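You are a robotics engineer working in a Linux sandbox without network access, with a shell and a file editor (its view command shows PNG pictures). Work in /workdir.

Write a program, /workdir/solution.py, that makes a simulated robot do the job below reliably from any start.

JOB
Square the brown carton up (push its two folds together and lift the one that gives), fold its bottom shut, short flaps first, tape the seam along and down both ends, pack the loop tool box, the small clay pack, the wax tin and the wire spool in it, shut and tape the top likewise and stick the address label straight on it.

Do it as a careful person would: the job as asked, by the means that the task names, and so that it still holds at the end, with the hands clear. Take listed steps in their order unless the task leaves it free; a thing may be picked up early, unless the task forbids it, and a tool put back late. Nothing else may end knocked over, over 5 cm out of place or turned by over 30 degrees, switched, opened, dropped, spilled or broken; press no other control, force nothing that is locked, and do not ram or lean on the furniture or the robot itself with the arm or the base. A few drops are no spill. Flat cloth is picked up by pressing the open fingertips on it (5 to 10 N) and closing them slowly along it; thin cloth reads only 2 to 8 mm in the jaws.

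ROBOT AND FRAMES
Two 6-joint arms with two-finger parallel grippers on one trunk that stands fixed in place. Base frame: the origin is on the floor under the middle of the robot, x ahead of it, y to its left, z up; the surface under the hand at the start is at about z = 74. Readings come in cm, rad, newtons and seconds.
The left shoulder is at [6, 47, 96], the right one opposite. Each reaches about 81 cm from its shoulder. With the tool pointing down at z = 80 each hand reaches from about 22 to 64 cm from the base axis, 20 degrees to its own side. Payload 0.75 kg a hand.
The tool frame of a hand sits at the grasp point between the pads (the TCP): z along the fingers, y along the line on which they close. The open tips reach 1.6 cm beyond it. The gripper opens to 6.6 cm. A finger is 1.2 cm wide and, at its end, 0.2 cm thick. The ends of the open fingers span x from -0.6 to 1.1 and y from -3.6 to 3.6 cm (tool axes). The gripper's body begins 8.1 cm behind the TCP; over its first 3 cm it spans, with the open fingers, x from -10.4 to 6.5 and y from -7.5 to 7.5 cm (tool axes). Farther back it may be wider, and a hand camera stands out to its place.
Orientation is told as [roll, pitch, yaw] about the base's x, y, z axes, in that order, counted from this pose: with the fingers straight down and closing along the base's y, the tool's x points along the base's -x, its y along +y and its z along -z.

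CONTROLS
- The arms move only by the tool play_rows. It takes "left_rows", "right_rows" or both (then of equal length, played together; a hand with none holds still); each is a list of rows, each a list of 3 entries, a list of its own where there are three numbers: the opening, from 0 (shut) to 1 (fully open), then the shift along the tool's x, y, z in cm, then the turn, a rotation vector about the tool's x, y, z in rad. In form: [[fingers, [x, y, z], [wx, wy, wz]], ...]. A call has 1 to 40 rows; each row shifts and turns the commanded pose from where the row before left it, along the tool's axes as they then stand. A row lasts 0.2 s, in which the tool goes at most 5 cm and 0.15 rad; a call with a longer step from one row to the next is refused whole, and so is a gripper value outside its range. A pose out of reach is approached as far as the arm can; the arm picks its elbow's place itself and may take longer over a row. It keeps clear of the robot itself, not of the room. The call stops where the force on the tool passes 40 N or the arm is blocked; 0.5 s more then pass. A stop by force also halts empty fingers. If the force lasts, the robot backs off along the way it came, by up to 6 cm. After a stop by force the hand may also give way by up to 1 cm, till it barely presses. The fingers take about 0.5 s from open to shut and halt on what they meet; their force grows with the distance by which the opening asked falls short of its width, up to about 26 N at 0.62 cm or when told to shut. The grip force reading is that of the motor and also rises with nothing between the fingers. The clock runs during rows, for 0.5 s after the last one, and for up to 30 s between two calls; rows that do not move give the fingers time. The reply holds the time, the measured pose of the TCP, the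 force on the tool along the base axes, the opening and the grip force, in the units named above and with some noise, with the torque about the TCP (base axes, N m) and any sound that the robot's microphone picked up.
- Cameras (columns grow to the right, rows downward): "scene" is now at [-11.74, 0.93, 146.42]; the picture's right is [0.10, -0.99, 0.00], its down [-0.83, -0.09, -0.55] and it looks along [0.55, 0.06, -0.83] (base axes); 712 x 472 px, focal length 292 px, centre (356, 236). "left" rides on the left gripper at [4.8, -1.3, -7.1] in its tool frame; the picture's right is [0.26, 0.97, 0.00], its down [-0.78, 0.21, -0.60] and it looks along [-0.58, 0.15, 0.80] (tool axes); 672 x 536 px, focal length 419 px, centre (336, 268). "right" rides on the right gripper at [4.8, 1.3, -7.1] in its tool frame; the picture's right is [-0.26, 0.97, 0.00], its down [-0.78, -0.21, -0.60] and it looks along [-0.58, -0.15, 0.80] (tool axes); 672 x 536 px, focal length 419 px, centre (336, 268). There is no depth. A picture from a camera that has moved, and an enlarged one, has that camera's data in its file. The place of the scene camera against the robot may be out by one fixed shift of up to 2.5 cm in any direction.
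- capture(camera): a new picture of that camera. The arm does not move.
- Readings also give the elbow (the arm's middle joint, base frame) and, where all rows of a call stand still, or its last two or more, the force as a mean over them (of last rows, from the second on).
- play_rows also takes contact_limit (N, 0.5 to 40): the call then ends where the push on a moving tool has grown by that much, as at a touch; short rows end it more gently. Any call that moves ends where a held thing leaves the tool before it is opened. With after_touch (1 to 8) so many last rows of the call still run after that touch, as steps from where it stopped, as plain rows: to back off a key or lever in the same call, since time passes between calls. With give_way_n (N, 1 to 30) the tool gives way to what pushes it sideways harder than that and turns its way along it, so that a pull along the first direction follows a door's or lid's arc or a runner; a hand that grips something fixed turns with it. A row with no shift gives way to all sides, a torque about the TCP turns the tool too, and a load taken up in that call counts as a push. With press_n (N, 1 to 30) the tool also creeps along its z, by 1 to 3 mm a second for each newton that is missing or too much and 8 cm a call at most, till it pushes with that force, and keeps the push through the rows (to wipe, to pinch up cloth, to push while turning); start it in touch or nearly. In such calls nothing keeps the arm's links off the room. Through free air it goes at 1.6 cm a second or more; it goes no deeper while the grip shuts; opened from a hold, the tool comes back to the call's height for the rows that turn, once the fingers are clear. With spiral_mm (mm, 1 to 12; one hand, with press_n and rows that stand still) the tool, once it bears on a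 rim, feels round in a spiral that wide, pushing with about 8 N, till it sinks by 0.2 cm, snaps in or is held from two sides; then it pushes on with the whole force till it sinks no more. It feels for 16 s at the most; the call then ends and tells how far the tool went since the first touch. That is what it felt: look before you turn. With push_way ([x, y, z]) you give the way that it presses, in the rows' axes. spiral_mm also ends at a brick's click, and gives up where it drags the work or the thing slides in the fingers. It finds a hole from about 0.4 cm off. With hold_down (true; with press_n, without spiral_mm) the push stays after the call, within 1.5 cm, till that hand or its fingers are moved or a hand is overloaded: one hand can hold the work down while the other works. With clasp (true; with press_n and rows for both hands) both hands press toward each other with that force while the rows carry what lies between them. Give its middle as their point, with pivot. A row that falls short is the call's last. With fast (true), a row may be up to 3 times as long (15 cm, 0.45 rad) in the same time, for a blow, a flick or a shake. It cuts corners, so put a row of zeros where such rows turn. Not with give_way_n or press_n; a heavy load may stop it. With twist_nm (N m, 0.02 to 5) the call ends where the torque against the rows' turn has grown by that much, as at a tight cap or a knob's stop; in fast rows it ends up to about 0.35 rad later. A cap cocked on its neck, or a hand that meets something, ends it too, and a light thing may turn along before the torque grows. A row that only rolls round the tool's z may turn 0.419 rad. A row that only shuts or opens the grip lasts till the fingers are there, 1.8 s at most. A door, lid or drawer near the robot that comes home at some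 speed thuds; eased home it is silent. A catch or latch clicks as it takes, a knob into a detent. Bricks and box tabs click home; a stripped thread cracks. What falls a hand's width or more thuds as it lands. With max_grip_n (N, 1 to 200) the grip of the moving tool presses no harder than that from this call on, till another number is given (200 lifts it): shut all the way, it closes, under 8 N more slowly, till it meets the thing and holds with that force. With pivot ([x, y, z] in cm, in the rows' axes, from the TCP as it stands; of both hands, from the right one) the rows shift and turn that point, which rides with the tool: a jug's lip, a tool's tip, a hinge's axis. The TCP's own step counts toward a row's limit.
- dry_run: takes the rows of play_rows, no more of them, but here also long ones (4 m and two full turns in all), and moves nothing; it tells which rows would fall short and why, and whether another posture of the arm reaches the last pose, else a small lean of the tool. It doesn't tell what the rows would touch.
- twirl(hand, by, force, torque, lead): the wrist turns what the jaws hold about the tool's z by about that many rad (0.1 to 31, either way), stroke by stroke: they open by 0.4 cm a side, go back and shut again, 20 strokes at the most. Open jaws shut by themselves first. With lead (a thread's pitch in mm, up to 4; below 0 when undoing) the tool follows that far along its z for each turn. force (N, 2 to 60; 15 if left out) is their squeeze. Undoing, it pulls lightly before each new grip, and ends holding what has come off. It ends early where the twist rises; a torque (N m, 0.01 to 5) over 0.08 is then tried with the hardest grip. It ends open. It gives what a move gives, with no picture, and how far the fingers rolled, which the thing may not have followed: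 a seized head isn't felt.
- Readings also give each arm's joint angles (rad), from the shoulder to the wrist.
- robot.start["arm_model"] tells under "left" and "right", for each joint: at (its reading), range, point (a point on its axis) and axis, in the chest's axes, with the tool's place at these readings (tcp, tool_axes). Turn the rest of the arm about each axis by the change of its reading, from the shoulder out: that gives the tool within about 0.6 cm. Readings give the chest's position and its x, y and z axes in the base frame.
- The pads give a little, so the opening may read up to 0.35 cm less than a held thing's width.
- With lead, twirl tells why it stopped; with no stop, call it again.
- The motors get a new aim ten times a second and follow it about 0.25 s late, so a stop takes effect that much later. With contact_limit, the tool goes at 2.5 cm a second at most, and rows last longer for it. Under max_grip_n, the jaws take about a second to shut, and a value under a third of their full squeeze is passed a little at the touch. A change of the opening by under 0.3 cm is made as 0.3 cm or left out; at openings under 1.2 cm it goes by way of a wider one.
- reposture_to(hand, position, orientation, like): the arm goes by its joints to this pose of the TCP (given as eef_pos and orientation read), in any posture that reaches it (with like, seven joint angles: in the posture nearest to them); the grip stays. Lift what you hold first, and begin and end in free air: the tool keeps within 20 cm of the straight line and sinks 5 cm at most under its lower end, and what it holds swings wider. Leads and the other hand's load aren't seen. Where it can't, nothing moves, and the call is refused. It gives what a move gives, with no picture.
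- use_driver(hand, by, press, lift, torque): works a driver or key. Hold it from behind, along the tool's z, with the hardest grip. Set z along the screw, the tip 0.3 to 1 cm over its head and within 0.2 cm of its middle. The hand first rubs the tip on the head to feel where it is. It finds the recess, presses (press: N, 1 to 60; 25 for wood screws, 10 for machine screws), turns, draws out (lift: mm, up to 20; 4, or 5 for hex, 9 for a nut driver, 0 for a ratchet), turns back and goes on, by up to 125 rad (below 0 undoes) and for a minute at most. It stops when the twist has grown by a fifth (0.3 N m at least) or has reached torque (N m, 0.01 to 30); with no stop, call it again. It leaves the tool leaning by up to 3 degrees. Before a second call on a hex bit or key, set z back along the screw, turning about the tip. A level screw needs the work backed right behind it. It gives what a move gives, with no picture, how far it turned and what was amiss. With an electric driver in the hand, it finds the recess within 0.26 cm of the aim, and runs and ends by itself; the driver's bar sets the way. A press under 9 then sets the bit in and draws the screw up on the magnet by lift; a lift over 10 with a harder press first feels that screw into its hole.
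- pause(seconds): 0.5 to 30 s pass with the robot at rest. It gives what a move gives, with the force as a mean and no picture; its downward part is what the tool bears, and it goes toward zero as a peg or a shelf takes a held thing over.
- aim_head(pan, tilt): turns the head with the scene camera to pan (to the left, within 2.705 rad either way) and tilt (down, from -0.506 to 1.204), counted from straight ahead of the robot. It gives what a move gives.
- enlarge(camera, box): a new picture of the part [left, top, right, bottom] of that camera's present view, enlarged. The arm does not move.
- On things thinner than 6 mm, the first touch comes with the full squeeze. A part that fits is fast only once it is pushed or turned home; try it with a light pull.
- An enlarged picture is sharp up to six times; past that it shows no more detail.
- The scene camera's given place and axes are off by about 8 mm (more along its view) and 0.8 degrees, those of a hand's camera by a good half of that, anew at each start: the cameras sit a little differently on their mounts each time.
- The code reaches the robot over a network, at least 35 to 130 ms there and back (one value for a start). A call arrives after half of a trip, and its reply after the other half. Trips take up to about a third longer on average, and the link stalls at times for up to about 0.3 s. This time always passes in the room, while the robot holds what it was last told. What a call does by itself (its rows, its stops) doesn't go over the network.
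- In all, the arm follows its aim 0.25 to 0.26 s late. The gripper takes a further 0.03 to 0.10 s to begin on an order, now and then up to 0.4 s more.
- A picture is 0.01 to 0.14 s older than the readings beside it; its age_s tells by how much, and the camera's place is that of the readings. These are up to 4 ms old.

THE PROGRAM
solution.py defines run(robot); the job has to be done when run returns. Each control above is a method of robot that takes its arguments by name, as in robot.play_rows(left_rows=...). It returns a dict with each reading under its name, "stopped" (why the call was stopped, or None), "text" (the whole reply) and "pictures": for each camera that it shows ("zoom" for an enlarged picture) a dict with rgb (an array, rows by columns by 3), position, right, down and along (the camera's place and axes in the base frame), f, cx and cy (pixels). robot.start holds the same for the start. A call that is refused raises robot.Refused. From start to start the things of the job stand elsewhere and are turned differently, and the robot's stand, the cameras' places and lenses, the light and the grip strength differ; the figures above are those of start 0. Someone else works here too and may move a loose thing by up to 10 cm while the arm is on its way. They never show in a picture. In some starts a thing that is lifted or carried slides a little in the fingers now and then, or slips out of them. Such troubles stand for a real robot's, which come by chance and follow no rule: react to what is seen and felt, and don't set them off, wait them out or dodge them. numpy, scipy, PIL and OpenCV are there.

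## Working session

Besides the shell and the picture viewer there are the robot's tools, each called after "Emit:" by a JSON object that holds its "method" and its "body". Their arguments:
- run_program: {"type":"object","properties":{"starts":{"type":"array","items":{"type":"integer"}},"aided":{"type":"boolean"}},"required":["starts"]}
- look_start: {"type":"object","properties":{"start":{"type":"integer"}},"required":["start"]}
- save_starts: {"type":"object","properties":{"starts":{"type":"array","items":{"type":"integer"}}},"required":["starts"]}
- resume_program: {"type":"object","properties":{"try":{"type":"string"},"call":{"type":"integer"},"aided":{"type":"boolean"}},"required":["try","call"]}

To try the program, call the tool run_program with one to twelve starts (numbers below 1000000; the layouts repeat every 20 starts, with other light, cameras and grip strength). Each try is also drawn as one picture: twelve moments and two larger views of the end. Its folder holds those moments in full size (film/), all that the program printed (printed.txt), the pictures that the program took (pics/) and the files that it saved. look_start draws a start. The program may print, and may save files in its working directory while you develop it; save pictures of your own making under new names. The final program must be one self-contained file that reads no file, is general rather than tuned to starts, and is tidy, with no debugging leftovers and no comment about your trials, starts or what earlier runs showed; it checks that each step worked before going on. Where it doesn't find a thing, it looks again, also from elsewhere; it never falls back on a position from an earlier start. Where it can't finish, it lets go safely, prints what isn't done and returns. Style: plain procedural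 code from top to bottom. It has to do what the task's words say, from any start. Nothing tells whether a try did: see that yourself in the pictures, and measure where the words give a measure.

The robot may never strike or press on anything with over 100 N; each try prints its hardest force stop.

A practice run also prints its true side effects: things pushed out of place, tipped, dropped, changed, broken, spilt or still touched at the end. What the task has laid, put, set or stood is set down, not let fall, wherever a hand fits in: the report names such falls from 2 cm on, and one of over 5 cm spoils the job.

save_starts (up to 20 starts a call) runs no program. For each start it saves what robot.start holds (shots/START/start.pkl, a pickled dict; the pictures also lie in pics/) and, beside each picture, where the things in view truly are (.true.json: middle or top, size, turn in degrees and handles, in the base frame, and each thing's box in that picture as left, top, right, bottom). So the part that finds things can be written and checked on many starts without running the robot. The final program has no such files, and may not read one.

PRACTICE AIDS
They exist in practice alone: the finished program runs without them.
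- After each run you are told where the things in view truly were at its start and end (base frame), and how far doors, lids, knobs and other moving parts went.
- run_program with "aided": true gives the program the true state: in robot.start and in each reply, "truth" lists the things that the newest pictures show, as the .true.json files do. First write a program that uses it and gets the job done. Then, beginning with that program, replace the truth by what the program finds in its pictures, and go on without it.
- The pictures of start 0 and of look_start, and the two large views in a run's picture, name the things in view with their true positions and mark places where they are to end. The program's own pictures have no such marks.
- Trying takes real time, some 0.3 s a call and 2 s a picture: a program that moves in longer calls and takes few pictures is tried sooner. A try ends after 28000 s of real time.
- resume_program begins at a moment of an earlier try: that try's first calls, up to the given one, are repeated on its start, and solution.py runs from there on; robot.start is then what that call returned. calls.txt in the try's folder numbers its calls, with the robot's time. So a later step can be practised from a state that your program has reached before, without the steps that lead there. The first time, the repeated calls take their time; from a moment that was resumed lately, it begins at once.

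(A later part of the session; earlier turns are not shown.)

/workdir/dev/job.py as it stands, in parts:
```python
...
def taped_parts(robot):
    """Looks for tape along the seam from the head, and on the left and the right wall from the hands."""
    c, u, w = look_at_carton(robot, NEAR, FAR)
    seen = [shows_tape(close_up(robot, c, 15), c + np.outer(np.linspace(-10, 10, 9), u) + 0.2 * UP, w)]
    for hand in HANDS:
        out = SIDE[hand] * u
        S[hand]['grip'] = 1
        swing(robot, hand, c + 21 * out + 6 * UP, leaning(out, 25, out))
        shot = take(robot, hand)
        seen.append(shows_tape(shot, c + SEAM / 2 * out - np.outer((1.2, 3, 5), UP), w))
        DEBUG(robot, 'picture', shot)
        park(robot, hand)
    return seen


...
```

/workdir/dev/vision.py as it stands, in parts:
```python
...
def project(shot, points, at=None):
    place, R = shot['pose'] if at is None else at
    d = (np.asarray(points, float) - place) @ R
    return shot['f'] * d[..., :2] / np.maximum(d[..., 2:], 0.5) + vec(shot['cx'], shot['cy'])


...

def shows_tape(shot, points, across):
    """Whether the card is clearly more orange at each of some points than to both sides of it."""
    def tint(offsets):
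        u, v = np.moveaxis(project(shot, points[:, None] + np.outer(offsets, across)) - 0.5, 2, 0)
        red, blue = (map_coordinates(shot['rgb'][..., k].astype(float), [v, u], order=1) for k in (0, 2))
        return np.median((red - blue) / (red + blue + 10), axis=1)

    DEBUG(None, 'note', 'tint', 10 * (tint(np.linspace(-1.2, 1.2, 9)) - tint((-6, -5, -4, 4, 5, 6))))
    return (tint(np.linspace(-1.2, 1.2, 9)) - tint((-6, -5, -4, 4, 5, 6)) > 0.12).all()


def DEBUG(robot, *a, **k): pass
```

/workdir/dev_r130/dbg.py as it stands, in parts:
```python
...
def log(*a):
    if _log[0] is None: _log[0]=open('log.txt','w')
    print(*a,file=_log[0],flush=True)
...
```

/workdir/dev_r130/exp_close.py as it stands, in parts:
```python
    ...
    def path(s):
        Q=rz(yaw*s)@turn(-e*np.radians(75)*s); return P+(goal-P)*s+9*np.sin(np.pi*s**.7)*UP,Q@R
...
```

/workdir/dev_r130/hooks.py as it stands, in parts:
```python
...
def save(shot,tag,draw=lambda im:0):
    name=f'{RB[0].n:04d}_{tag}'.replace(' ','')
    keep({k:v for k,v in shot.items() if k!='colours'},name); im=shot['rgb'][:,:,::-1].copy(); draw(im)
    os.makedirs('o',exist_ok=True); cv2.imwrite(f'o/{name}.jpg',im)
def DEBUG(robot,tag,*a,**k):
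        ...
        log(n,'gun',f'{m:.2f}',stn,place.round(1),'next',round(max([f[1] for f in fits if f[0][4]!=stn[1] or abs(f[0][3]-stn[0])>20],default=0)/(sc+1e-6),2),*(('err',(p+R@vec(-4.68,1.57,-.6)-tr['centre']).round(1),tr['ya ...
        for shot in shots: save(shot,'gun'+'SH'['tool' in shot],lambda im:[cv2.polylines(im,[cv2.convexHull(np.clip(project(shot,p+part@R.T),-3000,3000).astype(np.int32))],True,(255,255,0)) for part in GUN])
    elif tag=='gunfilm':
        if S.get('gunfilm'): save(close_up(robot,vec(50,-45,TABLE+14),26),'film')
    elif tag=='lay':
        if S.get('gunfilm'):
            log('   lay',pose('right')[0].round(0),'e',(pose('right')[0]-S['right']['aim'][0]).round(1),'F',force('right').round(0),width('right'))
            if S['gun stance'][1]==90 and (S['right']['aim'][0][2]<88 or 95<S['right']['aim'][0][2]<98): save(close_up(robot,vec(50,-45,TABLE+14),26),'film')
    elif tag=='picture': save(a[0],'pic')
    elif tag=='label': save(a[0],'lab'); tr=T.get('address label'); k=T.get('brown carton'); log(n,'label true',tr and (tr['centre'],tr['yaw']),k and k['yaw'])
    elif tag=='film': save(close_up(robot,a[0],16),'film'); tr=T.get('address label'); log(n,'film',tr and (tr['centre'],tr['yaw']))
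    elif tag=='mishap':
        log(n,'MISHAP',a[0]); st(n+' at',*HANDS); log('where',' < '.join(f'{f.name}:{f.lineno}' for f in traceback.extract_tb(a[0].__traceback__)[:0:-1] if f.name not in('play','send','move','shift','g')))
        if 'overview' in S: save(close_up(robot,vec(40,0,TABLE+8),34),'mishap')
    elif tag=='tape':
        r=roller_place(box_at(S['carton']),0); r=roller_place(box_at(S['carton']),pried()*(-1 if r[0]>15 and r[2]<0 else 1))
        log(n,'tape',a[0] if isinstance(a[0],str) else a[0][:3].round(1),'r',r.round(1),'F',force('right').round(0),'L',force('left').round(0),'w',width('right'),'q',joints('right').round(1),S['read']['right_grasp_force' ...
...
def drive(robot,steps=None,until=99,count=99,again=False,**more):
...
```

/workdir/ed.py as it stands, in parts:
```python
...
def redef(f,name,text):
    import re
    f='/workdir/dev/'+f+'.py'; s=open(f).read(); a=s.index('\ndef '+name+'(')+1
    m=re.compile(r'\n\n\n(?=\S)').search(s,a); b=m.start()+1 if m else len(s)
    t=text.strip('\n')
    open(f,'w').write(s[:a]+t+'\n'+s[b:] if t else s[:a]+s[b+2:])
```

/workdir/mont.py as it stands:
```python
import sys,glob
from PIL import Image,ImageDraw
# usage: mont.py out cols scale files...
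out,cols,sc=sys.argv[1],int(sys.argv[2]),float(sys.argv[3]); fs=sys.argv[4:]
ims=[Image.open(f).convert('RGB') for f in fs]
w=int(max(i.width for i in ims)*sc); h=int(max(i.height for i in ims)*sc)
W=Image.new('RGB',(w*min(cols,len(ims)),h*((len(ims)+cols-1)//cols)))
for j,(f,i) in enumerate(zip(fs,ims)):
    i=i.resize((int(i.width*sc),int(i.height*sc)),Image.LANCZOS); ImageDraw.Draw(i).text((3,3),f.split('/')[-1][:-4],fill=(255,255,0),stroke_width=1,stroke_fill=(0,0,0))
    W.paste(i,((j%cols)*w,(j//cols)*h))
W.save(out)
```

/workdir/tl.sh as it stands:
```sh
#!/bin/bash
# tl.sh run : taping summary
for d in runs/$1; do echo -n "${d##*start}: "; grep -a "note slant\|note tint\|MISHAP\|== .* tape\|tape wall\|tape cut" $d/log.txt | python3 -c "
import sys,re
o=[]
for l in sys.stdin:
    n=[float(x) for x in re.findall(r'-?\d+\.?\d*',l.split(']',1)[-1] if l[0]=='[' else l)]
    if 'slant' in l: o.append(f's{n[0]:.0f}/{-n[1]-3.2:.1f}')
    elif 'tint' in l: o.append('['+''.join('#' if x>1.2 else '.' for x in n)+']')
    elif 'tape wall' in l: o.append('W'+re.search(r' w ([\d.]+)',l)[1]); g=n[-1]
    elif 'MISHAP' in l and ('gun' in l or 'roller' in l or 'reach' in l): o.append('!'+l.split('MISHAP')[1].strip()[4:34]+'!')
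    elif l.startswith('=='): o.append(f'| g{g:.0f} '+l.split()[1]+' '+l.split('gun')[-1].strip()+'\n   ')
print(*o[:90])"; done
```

```bash
cd /workdir; ls runs/12[3-6]_*/s/*pic* 2>/dev/null | wc -l; cat dev/dbg.py | cut -c1-260; python3 - <<'E'
import cv2,numpy as np
for f,t,c in (('104/pics/462_left',(320,170),((235,165),(410,185))),('104/pics/467_right',(365,165),((270,175),(445,150))),('104/pics/459_zoom',None,None),('108/pics/434_left',(300,175),((210,165),(390,185))),('106/pics/433_left',(310,165),((220,155),(390,175))),('107/pics/763_left',(320,140),((240,130),(410,160))),('110/pics/893_left',(330,160),((240,150),(410,170)))):
    if t is None: continue
    im=cv2.imread(f'runs/131_start{f}.png')[:,:,::-1].astype(float)
    g=lambda p:im[p[1]-6:p[1]+6,p[0]-6:p[0]+6].reshape(-1,3).mean(0)
    T=g(t);C=(g(c[0])+g(c[1]))/2
    print(f,T.round(),C.round(),'tint',round((T[0]-T[2])/(T[0]+T[2]+10)-(C[0]-C[2])/(C[0]+C[2]+10),2),'rg',round(np.log((T[0]+3)/(T[1]+3))-np.log((C[0]+3)/(C[1]+3)),2))
E
```

```text
184
import pickle,json,os,sys,traceback
import numpy as np
from vision import *
np.set_printoptions(precision=2,suppress=True,linewidth=200)
def force(h): return np.array(S['read'][h+'_contact_force'])
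class Counter:
    def __init__(s,robot,n=0): s._r=robot; s.n=n; s.start=robot.start; s.Refused=robot.Refused
    def __getattr__(s,name):
        f=getattr(s._r,name)
        def g(**k):
            s.n+=1
            try: r=f(**k)
            except s.Refused as e: log(f'  [{s.n}] REFUSED',name,str(e)[:150]); raise
            if 'truth' in r: T.clear(); T.update({t['name']:t for t in r['truth']}); TT.update(T)
            if r.get('stopped'): log(f'  [{s.n}] STOP',r['stopped'][:150])
            extra=[l for l in r['text'].split('\n') if l and not l.startswith(('left_','right_','time_s','chest','head pan','right joints','left joints','stopped','stops so','taken')) and 'times; it has' not in l and 'the force is the mean' not in l]
            if extra and name!='dry_run': log(f'  [{s.n}] TEXT',extra)
            if name=='play_rows':
                REC.append((s.n,S.get('step'),*[(tip(h),S[h]['aim'][0]+S[h]['aim'][1]@TIP,np.array(r[h+'_contact_force']),r[h+'_width']) for h in HANDS if not note(r) is None]))
            return r
        return g
T={}; TT={}; REC=[]
_log=[None]
def log(*a):
    if _log[0] is None: _log[0]=open('log.txt','w')
    print(*a,file=_log[0],flush=True)
def st(tag,*hands):
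    for h in hands or HANDS:
        p,R=pose(h); a=S[h]['aim']
        log(tag,h[0],'tip',tip(h).round(1),'e',(p-a[0]).round(1),'er',np.degrees(rotvec(R@a[1].T)).round(0),'F',force(h).round(0),'w',width(h),'q',joints(h).round(1))
def keep(p,name):
    os.makedirs('s',exist_ok=True)
    cv2.imwrite(f's/{name}.png',p['rgb'][:,:,::-1]); pickle.dump(({k:v for k,v in p.items() if k!='rgb'},dict(T),{k:S.get(k) for k in ('carton','stance','things','station')}),open(f's/{name}.pkl','wb'))
def fetch(f):
    p,t,*s=pickle.load(open(f[:-4]+'.pkl','rb')); p['rgb']=cv2.imread(f)[:,:,::-1].copy(); p['T']=t; p['S']=s and s[0]; return p
104/pics/462_left [58. 23.  3.] [54. 31. 11.] tint 0.21 rg 0.34
104/pics/467_right [134.  59.   6.] [127.  81.  37.] tint 0.34 rg 0.36
108/pics/434_left [53. 23.  4.] [40. 25.  8.] tint 0.2 rg 0.35
106/pics/433_left [48. 19.  2.] [41. 25.  8.] tint 0.21 rg 0.39
107/pics/763_left [41. 16.  2.] [34. 21.  7.] tint 0.19 rg 0.4
110/pics/893_left [48. 23.  6.] [41. 27. 13.] tint 0.23 rg 0.29
```

```bash
cd /workdir; cat > /tmp/e.py <<'E'
import sys; sys.path.insert(0,'/workdir'); from ed import *
redef('vision','shows_tape','''def shows_tape(shot, points, across):
    """Whether the card is clearly more orange at each of some points than to both sides of it."""
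    def tint(offsets):
        u, v = np.moveaxis(project(shot, points[:, None] + np.outer(offsets, across)) - 0.5, 2, 0)
        red, green = (map_coordinates(shot['rgb'][..., k] + 3.0, [v, u], order=1) for k in (0, 1))
        return np.median(np.log(red / green), axis=1)

    DEBUG(None, 'tint', shot, points, across, 10 * (tint(np.linspace(-1.2, 1.2, 9)) - tint((-6, -5, -4, 4, 5, 6))))
    return (tint(np.linspace(-1.2, 1.2, 9)) - tint((-6, -5, -4, 4, 5, 6)) > 0.12).all()
''')
sub('job',"        DEBUG(robot, 'picture', shot)\n","")
sub('hooks',"    elif tag=='picture':","""    elif tag=='tint':
        shot,points,across,v=a; log(n,'note tint',v.round(1)); shot['pts']=(points,across)
        save(shot,'tint',lambda im:[cv2.circle(im,(int(u),int(v)),2,(255,255,0),-1) for o in(-1.2,0,1.2) for u,v in project(shot,points+o*across)])
    elif tag=='picture':""")
E
python3 /tmp/e.py; cat > solution.py <<'E'
import sys; sys.path.insert(0,'/workdir/dev')
from hooks import *
def run(robot): drive(robot,until=17,film=True)
E
tail -5 dev/vision.py
```

```text
    DEBUG(None, 'tint', shot, points, across, 10 * (tint(np.linspace(-1.2, 1.2, 9)) - tint((-6, -5, -4, 4, 5, 6))))
    return (tint(np.linspace(-1.2, 1.2, 9)) - tint((-6, -5, -4, 4, 5, 6)) > 0.12).all()


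def DEBUG(robot, *a, **k): pass
```

Emit:
{"method": "run_program", "body": {"starts": [104,105,106,107,108,109,110], "aided": true}}

```text
start 104: the program ran to its end; ended at 2069 s after 1145 calls; force stops 0; side effects: none; picture: runs/132_start104/film.png
truly, at the start (base frame, cm): brown carton middle [36.7, -13.4, 74.2], turned -68.0 degrees; loop tool box middle [40.3, 20.0, 75.2], turned 6.0 degrees; brown carton inside top [32.8, -15.0, 81.8], turned -68.0 degrees; small clay pack middle [42.4, 32.2, 75.6], turned -3.0 degrees; wax tin middle [33.5, 11.7, 75.3], turned 110.0 degrees; wire spool middle [32.1, 27.7, 75.7], turned 2.0 degrees; address label middle [58.5, 19.2, 81.5], turned -104.0 degrees; brown carton left wall middle [35.4, -10.2, 74.8], turned to 2.0 degrees (shut 90.0, open 0.0); brown carton left bottom flap middle [27.8, -13.3, 74.8], turned to 0.0 degrees (shut 90.0, open 0.0); brown carton front bottom flap middle [28.7, -16.7, 74.2], turned to 0.0 degrees (shut 90.0, open 0.0); brown carton left top flap middle [43.0, -7.1, 74.8], turned to 0.0 degrees (shut 90.0, open 0.0); brown carton front top flap middle [44.7, -10.2, 74.2], turned to 0.0 degrees (shut 90.0, open 0.0); brown carton back wall middle [42.4, -27.3, 75.1], turned to 178.0 degrees (shut 90.0, open 0.0); brown carton back bottom flap middle [34.4, -30.6, 75.1], turned to 0.0 degrees (shut 90.0, open 0.0); brown carton back top flap middle [50.4, -24.0, 75.1], turned to 0.0 degrees (shut 90.0, open 0.0); lid middle [46.0, 42.5, 84.6], turned -90.0 degrees
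truly, at the end (base frame, cm): brown carton middle [30.7, -18.0, 86.4], turned -63.0 degrees; loop tool box middle [40.3, 20.0, 75.2], turned 6.0 degrees; brown carton inside top [37.5, -14.5, 90.6], turned -63.0 degrees; small clay pack middle [40.2, 29.5, 75.6], turned 119.0 degrees; wax tin middle [45.9, 12.3, 75.3], turned 31.0 degrees; wire spool middle [32.1, 27.7, 75.7], turned 2.0 degrees; address label middle [58.5, 19.2, 81.5], turned -104.0 degrees; red tape gun middle [49.8, -49.3, 76.9], turned 6.0 degrees; lid middle [46.0, -72.0, 84.6], turned -90.0 degrees; clay slip tub middle [46.0, -72.0, 79.4], turned -90.0 degrees; brown carton right wall middle [42.8, -24.8, 86.4], turned to 87.4 degrees (shut 90.0, open 0.0); brown carton right bottom flap middle [41.2, -21.3, 90.4], turned to 97.0 degrees (shut 90.0, open 0.0); lid middle [78.0, -61.0, 84.6], turned -90.0 degrees; lid middle [46.0, 42.5, 84.6], turned -90.0 degrees; mould soap tub middle [78.0, -61.0, 79.4], turned -90.0 degrees; brown carton front bottom flap middle [34.1, -16.3, 91.2], turned to 90.5 degrees (shut 90.0, open 0.0)
truly, parts that move: brown carton left wall turns from 90 (shut) to 0 (open) degrees: 2 at the start, 2 to 135 on the way, 87.4 at the end; brown carton left bottom flap turns from 90 (shut) to 0 (open) degrees: 0 at the start, -1.4 to 165.4 on the way, 99.8 at the end; brown carton front bottom flap turns from 90 (shut) to 0 (open) degrees: 0 at the start, -24.7 to 90.7 on the way, 90.5 at the end; brown carton left top flap turns from 90 (shut) to 0 (open) degrees: 0 at the start, 0 to 0.7 on the way, 0.6 at the end; brown carton front top flap turns from 90 (shut) to 0 (open) degrees: 0 at the start, -1 to 2 on the way, 0.4 at the end; brown carton back wall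 turns from 90 (shut) to 0 (open) degrees: 178 at the start, 45 to 178 on the way, 92.6 at the end; brown carton back bottom flap turns from 90 (shut) to 0 (open) degrees: 0 at the start, -24.6 to 90.6 on the way, 90.5 at the end; brown carton back top flap turns from 90 (shut) to 0 (open) degrees: 0 at the start, -2.7 to 1.7 on the way, -0.3 at the end
FAILED tape the bottom

start 105: the program ran to its end; ended at 1907 s after 1020 calls; force stops 0; side effects: none; picture: runs/132_start105/film.png
truly, at the start (base frame, cm): loop tool box middle [42.8, 19.3, 75.2], turned -95.0 degrees; brown carton inside top [34.8, -7.8, 81.8], turned -69.0 degrees; small clay pack middle [29.7, 13.9, 75.6], turned 61.0 degrees; wax tin middle [33.9, 30.1, 75.3], turned -60.0 degrees; wire spool middle [53.4, 39.9, 75.7], turned 54.0 degrees; address label middle [54.7, 15.0, 81.5], turned -67.0 degrees; brown carton left bottom flap middle [29.8, -6.0, 74.8], turned to 0.0 degrees (shut 90.0, open 0.0); brown carton left wall middle [37.5, -3.0, 74.8], turned to 2.0 degrees (shut 90.0, open 0.0); brown carton front bottom flap middle [30.7, -9.5, 74.2], turned to 0.0 degrees (shut 90.0, open 0.0); lid middle [41.0, 47.5, 84.6], turned -90.0 degrees; label feeder middle [57.0, 16.0, 77.7], turned -67.0 degrees; brown carton left top flap middle [45.2, 0.0, 74.8], turned to 0.0 degrees (shut 90.0, open 0.0); brown carton front top flap middle [46.8, -3.1, 74.2], turned to 0.0 degrees (shut 90.0, open 0.0); brown carton back wall middle [44.2, -20.3, 75.1], turned to 178.0 degrees (shut 90.0, open 0.0); brown carton back bottom flap middle [36.2, -23.4, 75.1], turned to 0.0 degrees (shut 90.0, open 0.0); shellac tub middle [41.0, 47.5, 79.4], turned -90.0 degrees
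truly, at the end (base frame, cm): brown carton middle [41.5, -8.5, 79.0], turned -76.0 degrees; address label middle [54.7, 15.0, 81.5], turned -67.0 degrees; lid middle [41.0, 47.5, 84.6], turned -90.0 degrees; lid middle [41.0, -67.0, 84.6], turned -90.0 degrees; shellac tub middle [41.0, 47.5, 79.4], turned -90.0 degrees; clay slip tub middle [41.0, -67.0, 79.4], turned -90.0 degrees; red tape gun middle [43.9, -42.9, 76.9], turned 7.0 degrees
truly, parts that move: brown carton left bottom flap turns from 90 (shut) to 0 (open) degrees: 0 at the start, -1.3 to 164.8 on the way, 89.7 at the end; brown carton left wall turns from 90 (shut) to 0 (open) degrees: 2 at the start, 2 to 135 on the way, 87.7 at the end; brown carton front bottom flap turns from 90 (shut) to 0 (open) degrees: 0 at the start, -25.5 to 90.7 on the way, 90 at the end; brown carton left top flap turns from 90 (shut) to 0 (open) degrees: 0 at the start, 0 to 164.2 on the way, 99.2 at the end; brown carton front top flap turns from 90 (shut) to 0 (open) degrees: 0 at the start, -42 to 90.6 on the way, 90.5 at the end; brown carton back wall turns from 90 (shut) to 0 (open) degrees: 178 at the start, 45 to 178 on the way, 92.3 at the end; brown carton back bottom flap turns from 90 (shut) to 0 (open) degrees: 0 at the start, -24.4 to 90.6 on the way, 90 at the end; brown carton back top flap turns from 90 (shut) to 0 (open) degrees: 0 at the start, -44.9 to 90.4 on the way, 90.3 at the end

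start 106: the program ran to its end; ended at 1179 s after 582 calls; force stops 0; side effects: none; picture: runs/132_start106/film.png
truly, at the start (base frame, cm): brown carton middle [43.0, -10.7, 74.2], turned -80.0 degrees; loop tool box middle [42.2, 18.3, 75.2], turned 100.0 degrees; brown carton inside top [38.9, -11.4, 81.8], turned -80.0 degrees; small clay pack middle [31.9, 14.1, 75.6], turned -54.0 degrees; wax tin middle [39.5, 36.2, 75.3], turned -137.0 degrees; wire spool middle [30.4, 30.6, 75.7], turned 36.0 degrees; address label middle [55.0, 20.1, 81.5], turned -83.0 degrees; lid middle [41.0, 47.5, 84.6], turned -90.0 degrees; brown carton left bottom flap middle [34.3, -8.7, 74.8], turned to 0.0 degrees (shut 90.0, open 0.0); brown carton front bottom flap middle [34.5, -12.2, 74.2], turned to 0.0 degrees (shut 90.0, open 0.0); brown carton left wall middle [42.4, -7.2, 74.8], turned to 2.0 degrees (shut 90.0, open 0.0); shellac tub middle [41.0, 47.5, 79.4], turned -90.0 degrees; brown carton left top flap middle [50.5, -5.8, 74.8], turned to 0.0 degrees (shut 90.0, open 0.0); brown carton front top flap middle [51.5, -9.2, 74.2], turned to 0.0 degrees (shut 90.0, open 0.0); brown carton back bottom flap middle [37.1, -27.0, 75.1], turned to 0.0 degrees (shut 90.0, open 0.0); brown carton back wall middle [45.6, -25.5, 75.1], turned to 178.0 degrees (shut 90.0, open 0.0)
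truly, at the end (base frame, cm): brown carton middle [37.2, 4.3, 79.0], turned -81.0 degrees; loop tool box middle [42.2, 19.3, 75.2], turned 98.0 degrees; small clay pack middle [52.3, 33.2, 75.6], turned -1.0 degrees; wax tin middle [39.5, 36.2, 75.3], turned -137.0 degrees; wire spool middle [30.4, 30.6, 75.7], turned 36.0 degrees; address label middle [55.0, 20.1, 81.5], turned -83.0 degrees; brown carton back top flap middle [22.1, 1.8, 87.6], turned to 1.3 degrees (shut 90.0, open 0.0); brown carton front top flap middle [37.2, 4.3, 87.6], turned to -0.3 degrees (shut 90.0, open 0.0); brown carton left top flap middle [28.3, 11.2, 85.8], turned to 51.0 degrees (shut 90.0, open 0.0); brown carton right top flap middle [31.4, -7.9, 87.2], turned to 0.7 degrees (shut 90.0, open 0.0); brown carton back wall middle [22.0, 1.8, 79.0], turned to 90.3 degrees (shut 90.0, open 0.0); brown carton left wall middle [27.8, 14.1, 79.0], turned to 89.7 degrees (shut 90.0, open 0.0); brown carton right wall middle [31.4, -8.0, 79.0], turned to 89.7 degrees (shut 90.0, open 0.0); brown carton left bottom flap middle [28.4, 10.4, 75.2], turned to 99.0 degrees (shut 90.0, open 0.0); brown carton back bottom flap middle [25.8, 2.4, 74.2], turned to 90.9 degrees (shut 90.0, open 0.0); brown carton front bottom flap middle [33.4, 3.7, 74.2], turned to 90.8 degrees (shut 90.0, open 0.0)
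truly, parts that move: brown carton left bottom flap turns from 90 (shut) to 0 (open) degrees: 0 at the start, 0 to 165.6 on the way, 99 at the end; brown carton front bottom flap turns from 90 (shut) to 0 (open) degrees: 0 at the start, -25.5 to 91.1 on the way, 90.8 at the end; brown carton left wall turns from 90 (shut) to 0 (open) degrees: 2 at the start, 2 to 135 on the way, 89.7 at the end; brown carton left top flap turns from 90 (shut) to 0 (open) degrees: 0 at the start, 0 to 96.7 on the way, 51 at the end; brown carton front top flap turns from 90 (shut) to 0 (open) degrees: 0 at the start, -0.3 to 2.1 on the way, -0.3 at the end; brown carton back bottom flap turns from 90 (shut) to 0 (open) degrees: 0 at the start, -25.1 to 91.1 on the way, 90.9 at the end; brown carton back wall turns from 90 (shut) to 0 (open) degrees: 178 at the start, 45 to 178 on the way, 90.3 at the end; brown carton back top flap turns from 90 (shut) to 0 (open) degrees: 0 at the start, -0.6 to 4 on the way, 1.3 at the end
FAILED turn it over

start 107: the program ran to its end; ended at 1551 s after 792 calls; force stops 0; side effects: none; picture: runs/132_start107/film.png
truly, at the start (base frame, cm): brown carton middle [40.6, -8.0, 74.2], turned -65.0 degrees; loop tool box middle [40.3, 17.1, 75.2], turned -104.0 degrees; brown carton inside top [36.8, -9.8, 81.8], turned -65.0 degrees; small clay pack middle [50.1, 35.8, 75.6], turned -172.0 degrees; wax tin middle [29.6, 9.2, 75.3], turned 97.0 degrees; wire spool middle [30.0, 25.2, 75.7], turned -90.0 degrees; address label middle [53.6, 18.5, 81.5], turned -54.0 degrees; lid middle [41.0, 47.5, 84.6], turned -90.0 degrees; brown carton left bottom flap middle [31.7, -8.3, 74.8], turned to 0.0 degrees (shut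 90.0, open 0.0); brown carton front bottom flap middle [32.8, -11.7, 74.2], turned to 0.0 degrees (shut 90.0, open 0.0); brown carton left wall middle [39.1, -4.9, 74.8], turned to 2.0 degrees (shut 90.0, open 0.0); label feeder middle [55.7, 20.1, 77.7], turned -54.0 degrees; shellac tub middle [41.0, 47.5, 79.4], turned -90.0 degrees; brown carton back bottom flap middle [39.1, -25.3, 75.1], turned to 0.0 degrees (shut 90.0, open 0.0); brown carton left top flap middle [46.6, -1.4, 74.8], turned to 0.0 degrees (shut 90.0, open 0.0); brown carton back wall middle [46.9, -21.6, 75.1], turned to 178.0 degrees (shut 90.0, open 0.0)
truly, at the end (base frame, cm): brown carton middle [40.8, -8.4, 79.0], turned -74.0 degrees; address label middle [53.6, 18.5, 81.5], turned -54.0 degrees; lid middle [41.0, 47.5, 84.6], turned -90.0 degrees; lid middle [41.0, -67.0, 84.6], turned -90.0 degrees; shellac tub middle [41.0, 47.5, 79.4], turned -90.0 degrees; clay slip tub middle [41.0, -67.0, 79.4], turned -90.0 degrees; red tape gun middle [43.4, -43.1, 76.9], turned 7.0 degrees
truly, parts that move: brown carton left bottom flap turns from 90 (shut) to 0 (open) degrees: 0 at the start, 0 to 164.7 on the way, 89.7 at the end; brown carton front bottom flap turns from 90 (shut) to 0 (open) degrees: 0 at the start, -25.2 to 90.9 on the way, 90 at the end; brown carton left wall turns from 90 (shut) to 0 (open) degrees: 2 at the start, 2 to 135 on the way, 89 at the end; brown carton back bottom flap turns from 90 (shut) to 0 (open) degrees: 0 at the start, -24.4 to 90.8 on the way, 90 at the end; brown carton left top flap turns from 90 (shut) to 0 (open) degrees: 0 at the start, 0 to 159.9 on the way, 96 at the end; brown carton back wall turns from 90 (shut) to 0 (open) degrees: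 178 at the start, 45 to 178 on the way, 91 at the end; brown carton front top flap turns from 90 (shut) to 0 (open) degrees: 0 at the start, -40.2 to 90.3 on the way, 90.3 at the end; brown carton back top flap turns from 90 (shut) to 0 (open) degrees: 0 at the start, -43.9 to 90.4 on the way, 90.3 at the end

start 108: the program ran to its end; ended at 1500 s after 814 calls; force stops 0; side effects: none; picture: runs/132_start108/film.png
truly, at the start (base frame, cm): brown carton middle [40.3, -16.3, 74.2], turned -86.0 degrees; loop tool box middle [48.5, 5.4, 75.2], turned 103.0 degrees; brown carton inside top [36.1, -16.6, 81.8], turned -86.0 degrees; small clay pack middle [30.3, 6.2, 75.6], turned -55.0 degrees; wax tin middle [55.2, 26.5, 75.3], turned -163.0 degrees; wire spool middle [44.1, 20.2, 75.7], turned -122.0 degrees; address label middle [57.2, 7.3, 81.5], turned -95.0 degrees; lid middle [41.0, 37.5, 84.6], turned -90.0 degrees; brown carton front bottom flap middle [31.7, -16.9, 74.2], turned to 0.0 degrees (shut 90.0, open 0.0); brown carton left bottom flap middle [31.9, -13.4, 74.8], turned to 0.0 degrees (shut 90.0, open 0.0); brown carton left wall middle [40.1, -12.8, 74.8], turned to 2.0 degrees (shut 90.0, open 0.0); brown carton back bottom flap middle [32.9, -31.9, 75.1], turned to 0.0 degrees (shut 90.0, open 0.0); brown carton back wall middle [41.5, -31.2, 75.1], turned to 178.0 degrees (shut 90.0, open 0.0); shellac tub middle [41.0, 37.5, 79.4], turned -90.0 degrees; label feeder middle [59.8, 7.1, 77.7], turned -95.0 degrees; brown carton left top flap middle [48.3, -12.1, 74.8], turned to 0.0 degrees (shut 90.0, open 0.0)
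truly, at the end (base frame, cm): brown carton middle [40.7, -8.6, 79.0], turned -77.0 degrees; address label middle [57.2, 7.3, 81.5], turned -95.0 degrees; lid middle [41.0, 37.5, 84.6], turned -90.0 degrees; lid middle [41.0, -77.0, 84.6], turned -90.0 degrees; red tape gun middle [43.6, -52.7, 76.9], turned 8.0 degrees; shellac tub middle [41.0, 37.5, 79.4], turned -90.0 degrees; clay slip tub middle [41.0, -77.0, 79.4], turned -90.0 degrees
truly, parts that move: brown carton front bottom flap turns from 90 (shut) to 0 (open) degrees: 0 at the start, -25.3 to 90.9 on the way, 90 at the end; brown carton left bottom flap turns from 90 (shut) to 0 (open) degrees: 0 at the start, -0.9 to 163.1 on the way, 89.7 at the end; brown carton left wall turns from 90 (shut) to 0 (open) degrees: 2 at the start, 2 to 135 on the way, 88.7 at the end; brown carton back bottom flap turns from 90 (shut) to 0 (open) degrees: 0 at the start, -25.7 to 90.7 on the way, 90 at the end; brown carton back wall turns from 90 (shut) to 0 (open) degrees: 178 at the start, 45 to 178 on the way, 91.3 at the end; brown carton left top flap turns from 90 (shut) to 0 (open) degrees: 0 at the start, 0 to 145.1 on the way, 94.5 at the end; brown carton front top flap turns from 90 (shut) to 0 (open) degrees: 0 at the start, -40 to 90.6 on the way, 90.5 at the end; brown carton back top flap turns from 90 (shut) to 0 (open) degrees: 0 at the start, -39.8 to 90.8 on the way, 90.7 at the end
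While trying to make room: the loop tool box has been moved

start 109: the program ran to its end; ended at 1457 s after 753 calls; force stops 0; side effects: none; picture: runs/132_start109/film.png
truly, at the start (base frame, cm): brown carton middle [37.6, -11.7, 74.2], turned -76.0 degrees; loop tool box middle [33.8, 10.9, 75.2], turned 12.0 degrees; brown carton inside top [33.6, -12.7, 81.8], turned -76.0 degrees; small clay pack middle [58.3, 37.4, 75.6], turned -20.0 degrees; wax tin middle [38.6, 20.4, 75.3], turned 109.0 degrees; wire spool middle [34.5, 31.1, 75.7], turned 176.0 degrees; address label middle [49.4, 16.7, 81.5], turned -65.0 degrees; lid middle [41.0, 47.5, 84.6], turned -90.0 degrees; shellac tub middle [41.0, 47.5, 79.4], turned -90.0 degrees; label feeder middle [51.8, 17.8, 77.7], turned -65.0 degrees; brown carton left bottom flap middle [28.8, -10.2, 74.8], turned to 0.0 degrees (shut 90.0, open 0.0); brown carton left wall middle [36.8, -8.3, 74.8], turned to 2.0 degrees (shut 90.0, open 0.0); brown carton front bottom flap middle [29.3, -13.7, 74.2], turned to 0.0 degrees (shut 90.0, open 0.0); brown carton left top flap middle [44.8, -6.3, 74.8], turned to 0.0 degrees (shut 90.0, open 0.0); brown carton front top flap middle [46.0, -9.6, 74.2], turned to 0.0 degrees (shut 90.0, open 0.0); plaster sack middle [77.0, 40.0, 78.5], turned -84.0 degrees
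truly, at the end (base frame, cm): brown carton middle [40.7, -8.5, 79.0], turned -75.0 degrees; address label middle [49.4, 16.7, 81.5], turned -65.0 degrees; lid middle [41.0, 47.5, 84.6], turned -90.0 degrees; lid middle [41.0, -67.0, 84.6], turned -90.0 degrees; shellac tub middle [41.0, 47.5, 79.4], turned -90.0 degrees; clay slip tub middle [41.0, -67.0, 79.4], turned -90.0 degrees; red tape gun middle [43.4, -43.2, 76.9], turned 7.0 degrees
truly, parts that move: brown carton left bottom flap turns from 90 (shut) to 0 (open) degrees: 0 at the start, 0 to 172 on the way, 89.7 at the end; brown carton left wall turns from 90 (shut) to 0 (open) degrees: 2 at the start, 2 to 135 on the way, 87.9 at the end; brown carton front bottom flap turns from 90 (shut) to 0 (open) degrees: 0 at the start, -24.2 to 90.5 on the way, 90 at the end; brown carton left top flap turns from 90 (shut) to 0 (open) degrees: 0 at the start, 0 to 167.2 on the way, 99.1 at the end; brown carton front top flap turns from 90 (shut) to 0 (open) degrees: 0 at the start, -38 to 90.6 on the way, 90.6 at the end; brown carton back bottom flap turns from 90 (shut) to 0 (open) degrees: 0 at the start, -24.5 to 90.7 on the way, 90 at the end; brown carton back wall turns from 90 (shut) to 0 (open) degrees: 178 at the start, 45 to 178 on the way, 92.1 at the end; brown carton back top flap turns from 90 (shut) to 0 (open) degrees: 0 at the start, -46.1 to 90.7 on the way, 90.6 at the end

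start 110: the program ran to its end; ended at 2474 s after 1415 calls; force stops 0; side effects: none; picture: runs/132_start110/film.png
truly, at the start (base frame, cm): loop tool box middle [42.5, 21.7, 75.2], turned -135.0 degrees; brown carton inside top [43.8, -3.4, 81.8], turned -142.0 degrees; small clay pack middle [34.4, 9.8, 75.6], turned -152.0 degrees; wax tin middle [29.2, 34.7, 75.3], turned 20.0 degrees; wire spool middle [39.2, 32.2, 75.7], turned -14.0 degrees; address label middle [56.8, 20.9, 81.5], turned -91.0 degrees; brown carton back bottom flap middle [29.2, -9.2, 75.1], turned to 0.0 degrees (shut 90.0, open 0.0); brown carton back wall middle [34.5, -16.0, 75.1], turned to 178.0 degrees (shut 90.0, open 0.0); brown carton front bottom flap middle [41.0, 0.1, 74.2], turned to 0.0 degrees (shut 90.0, open 0.0); lid middle [41.0, 47.5, 84.6], turned -90.0 degrees; brown carton left bottom flap middle [44.0, 1.9, 74.8], turned to 0.0 degrees (shut 90.0, open 0.0); brown carton left wall middle [49.1, -4.6, 74.8], turned to 2.0 degrees (shut 90.0, open 0.0); brown carton back top flap middle [39.9, -22.8, 75.1], turned to 0.0 degrees (shut 90.0, open 0.0); brown carton front top flap middle [51.7, -13.5, 74.2], turned to 0.0 degrees (shut 90.0, open 0.0); brown carton left top flap middle [54.2, -11.1, 74.8], turned to 0.0 degrees (shut 90.0, open 0.0); shellac tub middle [41.0, 47.5, 79.4], turned -90.0 degrees
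truly, at the end (base frame, cm): brown carton middle [42.4, -8.9, 79.0], turned -73.0 degrees; address label middle [56.8, 20.9, 81.5], turned -91.0 degrees; red tape gun middle [43.9, -42.9, 76.9], turned 8.0 degrees; lid middle [41.0, -67.0, 84.6], turned -90.0 degrees; clay slip tub middle [41.0, -67.0, 79.4], turned -90.0 degrees; brown carton right wall middle [38.4, -21.9, 79.0], turned to 89.0 degrees (shut 90.0, open 0.0); brown carton right top flap middle [37.2, -18.3, 83.4], turned to 90.0 degrees (shut 90.0, open 0.0); lid middle [41.0, 47.5, 84.6], turned -90.0 degrees; brown carton back top flap middle [31.4, -12.5, 83.8], turned to 90.2 degrees (shut 90.0, open 0.0); brown carton back wall middle [27.8, -13.6, 79.0], turned to 91.0 degrees (shut 90.0, open 0.0); shellac tub middle [41.0, 47.5, 79.4], turned -90.0 degrees; brown carton front top flap middle [38.8, -10.0, 83.8], turned to 90.3 degrees (shut 90.0, open 0.0); lid middle [73.0, -56.0, 84.6], turned -90.0 degrees; mould soap tub middle [73.0, -56.0, 79.4], turned -90.0 degrees; brown carton left top flap middle [33.0, -4.2, 83.4], turned to 90.0 degrees (shut 90.0, open 0.0); brown carton left bottom flap middle [33.0, -4.2, 74.5], turned to 89.7 degrees (shut 90.0, open 0.0)
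truly, parts that move: brown carton back bottom flap turns from 90 (shut) to 0 (open) degrees: 0 at the start, -24.9 to 90.8 on the way, 90 at the end; brown carton back wall turns from 90 (shut) to 0 (open) degrees: 178 at the start, 45 to 178 on the way, 91 at the end; brown carton front bottom flap turns from 90 (shut) to 0 (open) degrees: 0 at the start, -25.4 to 90.8 on the way, 90 at the end; brown carton left bottom flap turns from 90 (shut) to 0 (open) degrees: 0 at the start, 0 to 165.3 on the way, 89.7 at the end; brown carton left wall turns from 90 (shut) to 0 (open) degrees: 2 at the start, 2 to 135 on the way, 89 at the end; brown carton back top flap turns from 90 (shut) to 0 (open) degrees: 0 at the start, -42.8 to 90.3 on the way, 90.2 at the end; brown carton front top flap turns from 90 (shut) to 0 (open) degrees: 0 at the start, -36.5 to 90.3 on the way, 90.3 at the end; brown carton left top flap turns from 90 (shut) to 0 (open) degrees: 0 at the start, 0 to 145.1 on the way, 90 at the end
FAILED tape the top
```

```bash
cd /workdir; ./tl.sh "132_*" | cut -c1-900
```

```text
104: s6/-0.5 W2.44 s5/-0.2 s6/-0.2 W2.38 s5/0.3 [#########] [##.] [###] s10/-0.7 s11/-0.9 s12/-0.9 W2.41 s8/-0.2 [#########] [##.] [###] s9/-1.0 s11/-1.2 s12/-1.2 W2.16 s8/-0.7 [#########] [##.] [###] s8/-0.5 s10/-0.8 s11/-0.8 W2.16 s8/-0.3 [#########] [##.] [###] s7/-0.8 s10/-1.1 s11/-1.2 W2.18 s7/-0.2 [#########] [##.] [###] s6/-0.5 s10/-0.9 s10/-0.9 W2.16 s8/-0.4 [#########] [##.] [###] s5/-0.4 s10/-0.9 s10/-0.9 W2.44 s6/-0.2 | g33 FAILED [49.8, -49.3] 6.0
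   
105: s7/-0.1 W2.24 s6/0.3 s9/0.4 W2.52 s8/0.9 [#########] [###] [###] | g33 done [44.3, -43.1] 7.0
    | g33 done lying in its place tries 1 call 387 t 769.6
    s2/0.8 W2.27 s7/0.2 s10/0.2 W2.66 s9/0.9 [#########] [###] [..#] s-0/0.8 W2.27 s4/0.2 s6/0.2 W2.58 s6/0.8 [#########] [###] [..#] s3/0.9 W2.24 s7/0.5 s9/0.6 W2.72 s9/1.3 [#########] [###] [###] | g33 done [43.9, -42.9] 7.0
   
106: s11/-0.3 W2.32 s7/0.1 s8/0.1 W2.55 s6/0.9 [#########] [...] [###] s10/0.0 s10/-0.1 s10/0.0 W2.52 s6/0.8 [#########] [###] [###] | g33 done [43.8, -42.8] 8.0
    | g33 done lying in its place tries 1 call 478 t 929.9
   
107: s9/-0.2 W2.35 s7/0.5 s8/0.5 W2.46 s3/1.9 [#########] [###] [###] | g33 done [43.3, -43.1] 7.0
    | g33 done lying in its place tries 1 call 411 t 812.3
    s10/-0.4 W2.34 s6/0.4 s7/0.4 W2.53 s5/1.0 [#########] [###] [###] | g33 done [43.4, -43.1] 7.0
   
108: s6/0.2 W2.16 s7/0.3 s8/0.4 W2.56 s6/1.1 [#########] [###] [###] | g34 done [43.7, -52.6] 8.0
    | g34 done lying in its place tries 1 call 434 t 799.6
    s10/-0.3 W2.16 s6/0.4 s7/0.4 W2.62 s6/0.8 [#########] [###] [###] | g33 done [43.6, -52.7] 8.0
   
109: s9/-0.4 W2.36 s5/0.5 s6/0.6 W2.58 s4/1.3 [#########] [###] [###] | g26 done [43.4, -42.8] 7.0
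    | g26 done lying in its place tries 1 call 377 t 737.1
    s9/-0.3 W2.43 s5/0.5 s6/0.6 W2.62 s4/1.5 [#########] [###] [###] | g26 done [43.4, -43.2] 7.0
   
110: s10/0.4 W2.44 s8/3.8 s8/4.0 W2.53 s7/4.5 [#########] [###] [###] | g30 done [42.5, -43.8] 6.0
    | g30 done lying in its place tries 1 call 393 t 775.6
    s9/0.9 W2.44 s7/1.4 s7/1.6 W2.51 s5/2.2 [#..######] [###] [###] s9/0.9 s9/0.9 s9/1.0 W2.53 s6/1.7 [#..######] [###] [###] s9/0.8 s8/0.8 s8/0.8 W2.58 s6/1.5 [#..######] [###] [###] s10/0.5 s10/0.4 s10/0.5 W2.65 s6/1.3 [#..######] [###] [###] s9/0.6 s9/0.6 s9/0.6 W2.65 s7/1.3 [#..######] [###] [###] s10/0.7 s10/0.7 s10/0.7 W2.66 s6/1.5 [#..######] [###] [###] s9/0.8 s9/0.9 s9/0.9 W2.6 s6/1.7 | g30 FAILED [43.9, -42.9] 8.0
   
```

```bash
cd /workdir; ls runs/132_start104/o | grep tint | head -4; f=$(ls runs/132_start104/o/*tint* | head -3); g=$(ls runs/132_start106/o/*tint* | head -2 | tail -1); h=$(ls runs/132_start105/o/*tint* | sed -n '6p;9p'); python3 mont.py v/a.png 3 0.75 $f $g $h; grep -a "tape \|true gun\|slant\|carton \[" runs/132_start110/log.txt | sed 's/  */ /g; s/ q \[.*//; s/ handle.*tilt/ tilt/' | awk '/== done 16/{f=1} {print}' | cut -c1-170 | sed -n '1,200p' | grep -n "" | sed -n '50,112p'
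```

```text
0093_waxtinthere.jpg
0406_tint.jpg
0409_tint.jpg
0413_tint.jpg
50:[649] carton [ 33.5 -10.3 12.9 0.9 48.5 51. 89. 84.5] 0.68 0.95 
51:[659] carton [ 33.5 -10.3 13.7 0.2 47. 51. 89. 84.5] 0.68 0.95 
52:[667] carton [ 33.5 -10.3 13.1 -0.4 90. 90. 90. 90. ] 0.53 0.90 lt90 lw89 ft90 bt90 lb90 fb90 bb90 rt90
53:[680] note slant 8.8 [-4.1 -0. -1. ] 217.0
54:[686] tape [ -1.6 -4.7 -32. ] r [-1.7 0.2 -4.5] F [-1. -2. -2.] L [ 2. -5. 13.] w 2.17
55: true gun [-13.6 0.2 5.4] 101.0 carton [ 0.1 0.4 -9. ] -78.0 roll [-12.4 -0.5 1.7] tilt 91 tcp [-14.7 0.5 10.3]
56:[690] tape wall r [ 0.2 -0.7 5.2] F [ 0. 0. -10.] L [ 2. -4. 15.] w 2.44
57: true gun [-12.5 -0.4 13.8] 100.0 carton [ 0.1 0.4 -9. ] -78.0 roll [-9.7 -1.2 11.2] tilt 91 tcp [-13.9 -0.2 19.1]
58:[697] note slant 7.3 [-4.6 0.2 -1.1] 217.0
59:[698] tape down r [ 1.8 -0.5 0.8] F [1. 0. 1.] L [ 2. -4. 14.] w 2.17
60: true gun [-1.3 -0.3 16. ] -73.0 carton [ 0.1 0.4 -9. ] -78.0 roll [-2.4 -1.3 13. ] tilt 91 tcp [ 1.3 -0. 21.2]
61:[704] tape [9. 1.2 7. ] r [ 9. -0.1 0.7] F [-1. -5. 0.] L [ 2. -5. 15.] w 2.17
62: true gun [ 6. 0.1 16. ] -74.0 carton [ 0.1 0.3 -9. ] -78.0 roll [ 4.8 -0.9 13. ] tilt 91 tcp [ 8.6 0.4 21.1]
63:[721] tape [22.2 1.2 7. ] r [22.7 -0.4 0.1] F [-0. -5. -3.] L [-2. 0. 17.] w 2.18
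64: true gun [19.5 -0.3 15.3] -68.0 carton [ 0.1 0.3 -9. ] -78.0 roll [18.2 -1.3 12.2] tilt 91 tcp [21.8 -0.1 20.4]
65:[727] note slant 6.6 [-4.8 0. -1. ] 217.0
66:[731] tape [24.4 -1.7 55. ] r [24.6 0.1 -2.2] F [-1. -9. -2.] L [-1. 0. 17.] w 2.17
67: true gun [33.4 -0.4 10.7] -75.0 carton [ 0.1 0.3 -9. ] -78.0 roll [30.6 -1.4 9.4] tilt 92 tcp [39. -0.3 12.4]
68:[736] tape wall r [22.8 -0.4 -4.2] F [-1. -2. -1.] L [ 4. -2. 23.] w 2.51
69: true gun [32.7 -0.8 7.4] -74.0 carton [ 0.1 0.4 -9. ] -78.0 roll [29.6 -2. 8.5] tilt 91 tcp [38.5 -0.9 9.1]
70:[740] tape cut r [24.3 -0. -6.4] F [ 0. 10. -7.] L [-0. 0. 23.] w 2.51
71: true gun [27.5 -0.4 8.7] -70.0 carton [ 0.1 0.4 -9. ] -78.0 roll [24.2 -1.6 8. ] tilt 92 tcp [31.8 -0.6 12.8]
72:[754] note slant 5.2 [-5.4 -0.1 -1. ] 217.0
73:[761] carton [ 33.5 -10.2 13.3 0.4 87.5 88. 90. 90. ] 0.61 1.00 
74:[780] carton [ 33.5 -10.2 13.3 0.4 87.5 88. 90. 90. ] 0.61 1.00 
75:[788] carton [ 33.5 -10.3 12.9 -1.1 90. 90. 90. 90. ] 0.49 0.91 lt90 lw89 ft90 bt90 lb90 fb90 bb90 rt90
76:[801] note slant 8.8 [-4.1 -0. -1.1] 217.0
77:[808] note slant 8.6 [-4.1 0.1 -1.1] 217.0
78:[809] tape down r [ 1.8 -0.8 0.7] F [0. 1. 0.] L [-1. -1. 17.] w 2.17
79: true gun [-1.3 -0.5 16. ] -83.0 carton [ 0.1 0.4 -9. ] -78.0 roll [-2.4 -1.2 12.5] tilt 89 tcp [ 1.2 -0.1 20.6]
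80:[815] tape [9. 1.2 7. ] r [ 8.8 -0.7 0.7] F [-0. -5. 0.] L [-0. -1. 17.] w 2.17
81: true gun [ 5.9 -0.5 16. ] -83.0 carton [ 0.1 0.4 -9. ] -78.0 roll [ 4.6 -1.3 12.4] tilt 89 tcp [ 8.3 -0.1 20.5]
82:[833] tape [22.2 1.2 7. ] r [22. -0.6 0.6] F [-0. -6. 3.] L [ 1. -0. 20.] w 2.17
83: true gun [19.4 -0.8 15.4] -87.0 carton [ 0.1 0.4 -9. ] -78.0 roll [18.2 -1.6 11.8] tilt 89 tcp [21.8 -0.4 20. ]
84:[839] note slant 8.7 [-4.2 0.1 -1.1] 217.0
85:[843] tape [24.4 -1.7 55. ] r [24.6 -0.6 -2.1] F [-0. -2. -3.] L [ 2. -1. 18.] w 2.17
86: true gun [33.3 -0.6 10.8] -77.0 carton [ 0.1 0.4 -9. ] -78.0 roll [30. -1.4 9.1] tilt 90 tcp [38.5 -0.5 12.1]
87:[848] tape wall r [22.9 -0.9 -4.2] F [-2. 0. -1.] L [-3. 1. 23.] w 2.53
88: true gun [32.6 -1. 7.3] -75.0 carton [ 0.1 0.4 -9. ] -78.0 roll [29.1 -1.9 8.2] tilt 90 tcp [38. -0.9 8.6]
89:[852] tape cut r [24.8 -0.6 -6.5] F [ 1. 10. -8.] L [-2. 1. 23.] w 2.55
90: true gun [27.5 -0.6 8.5] -73.0 carton [ 0.1 0.4 -9. ] -78.0 roll [23.9 -1.5 7.5] tilt 91 tcp [31.5 -0.5 12.3]
91:[866] note slant 5.6 [-4.9 -0. -1.1] 218.0
92:[873] carton [ 33.5 -10.2 12.8 0.6 86. 86.5 90. 90. ] 0.61 1.00 
93:[892] carton [ 33.5 -10.2 12.8 0.8 86. 86.5 90. 90. ] 0.61 1.00 
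94:[898] carton [ 33.6 -10.5 13.1 0.2 90. 90. 90. 90. ] 0.49 0.91 lt90 lw89 ft90 bt90 lb90 fb90 bb90 rt90
95:[911] note slant 8.9 [-4. -0. -1.] 217.0
96:[918] note slant 8.5 [-4. 0. -1.] 217.0
97:[919] tape down r [1.8 0.4 0.7] F [-0. 2. -0.] L [ 1. -1. 19.] w 2.17
98: true gun [-1.3 0.7 16. ] -86.0 carton [ 0.1 0.4 -9. ] -78.0 roll [-2.5 -0.1 12.3] tilt 89 tcp [ 1.1 1. 20.5]
99:[925] tape [9. 1.2 7. ] r [9. 0.7 0.7] F [-1. -5. -2.] L [ 1. -1. 18.] w 2.17
100: true gun [ 5.8 0.8 16. ] -86.0 carton [ 0.1 0.4 -9. ] -78.0 roll [ 4.7 0. 12.2] tilt 89 tcp [ 8.4 1.2 20.4]
101:[943] tape [22.2 1.2 7. ] r [22.6 0.3 0.2] F [-1. -5. -1.] L [ 2. -0. 18.] w 2.17
102: true gun [19.5 0.3 15.4] -83.0 carton [ 0.1 0.4 -9. ] -78.0 roll [18.2 -0.5 11.6] tilt 89 tcp [21.8 0.6 19.7]
103:[949] note slant 8.4 [-4. 0. -1.] 217.0
104:[953] tape [24.4 -1.7 55. ] r [24.6 0.6 -2.4] F [ -1. -11. -1.] L [ 2. 1. 16.] w 2.17
105: true gun [33.3 0.4 10.5] -77.0 carton [ 0.1 0.4 -9. ] -78.0 roll [30. -0.4 8.8] tilt 90 tcp [38.4 0.6 11.7]
106:[958] tape wall r [23.2 0.1 -4.5] F [-2. -2. 0.] L [ 2. 0. 21.] w 2.58
107: true gun [32.7 0.1 7.3] -75.0 carton [ 0.1 0.4 -9. ] -78.0 roll [29.1 -1. 8.2] tilt 90 tcp [38. 0. 8.4]
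108:[962] tape cut r [25.1 0.6 -6.8] F [ 1. 10. -7.] L [ 0. -1. 21.] w 2.58
109: true gun [27.7 0.7 8.4] -72.0 carton [ 0.1 0.4 -9. ] -78.0 roll [23.9 -0.4 7.4] tilt 91 tcp [31.5 0.6 12.1]
110:[976] note slant 5.7 [-4.7 -0.1 -1. ] 218.0
111:[983] carton [ 33.5 -10.3 13.1 0.8 86.5 87. 90. 90. ] 0.61 1.00 
112:[1002] carton [ 33.5 -10.3 12.9 0.4 85.5 86. 90. 90. ] 0.62 1.00 
```

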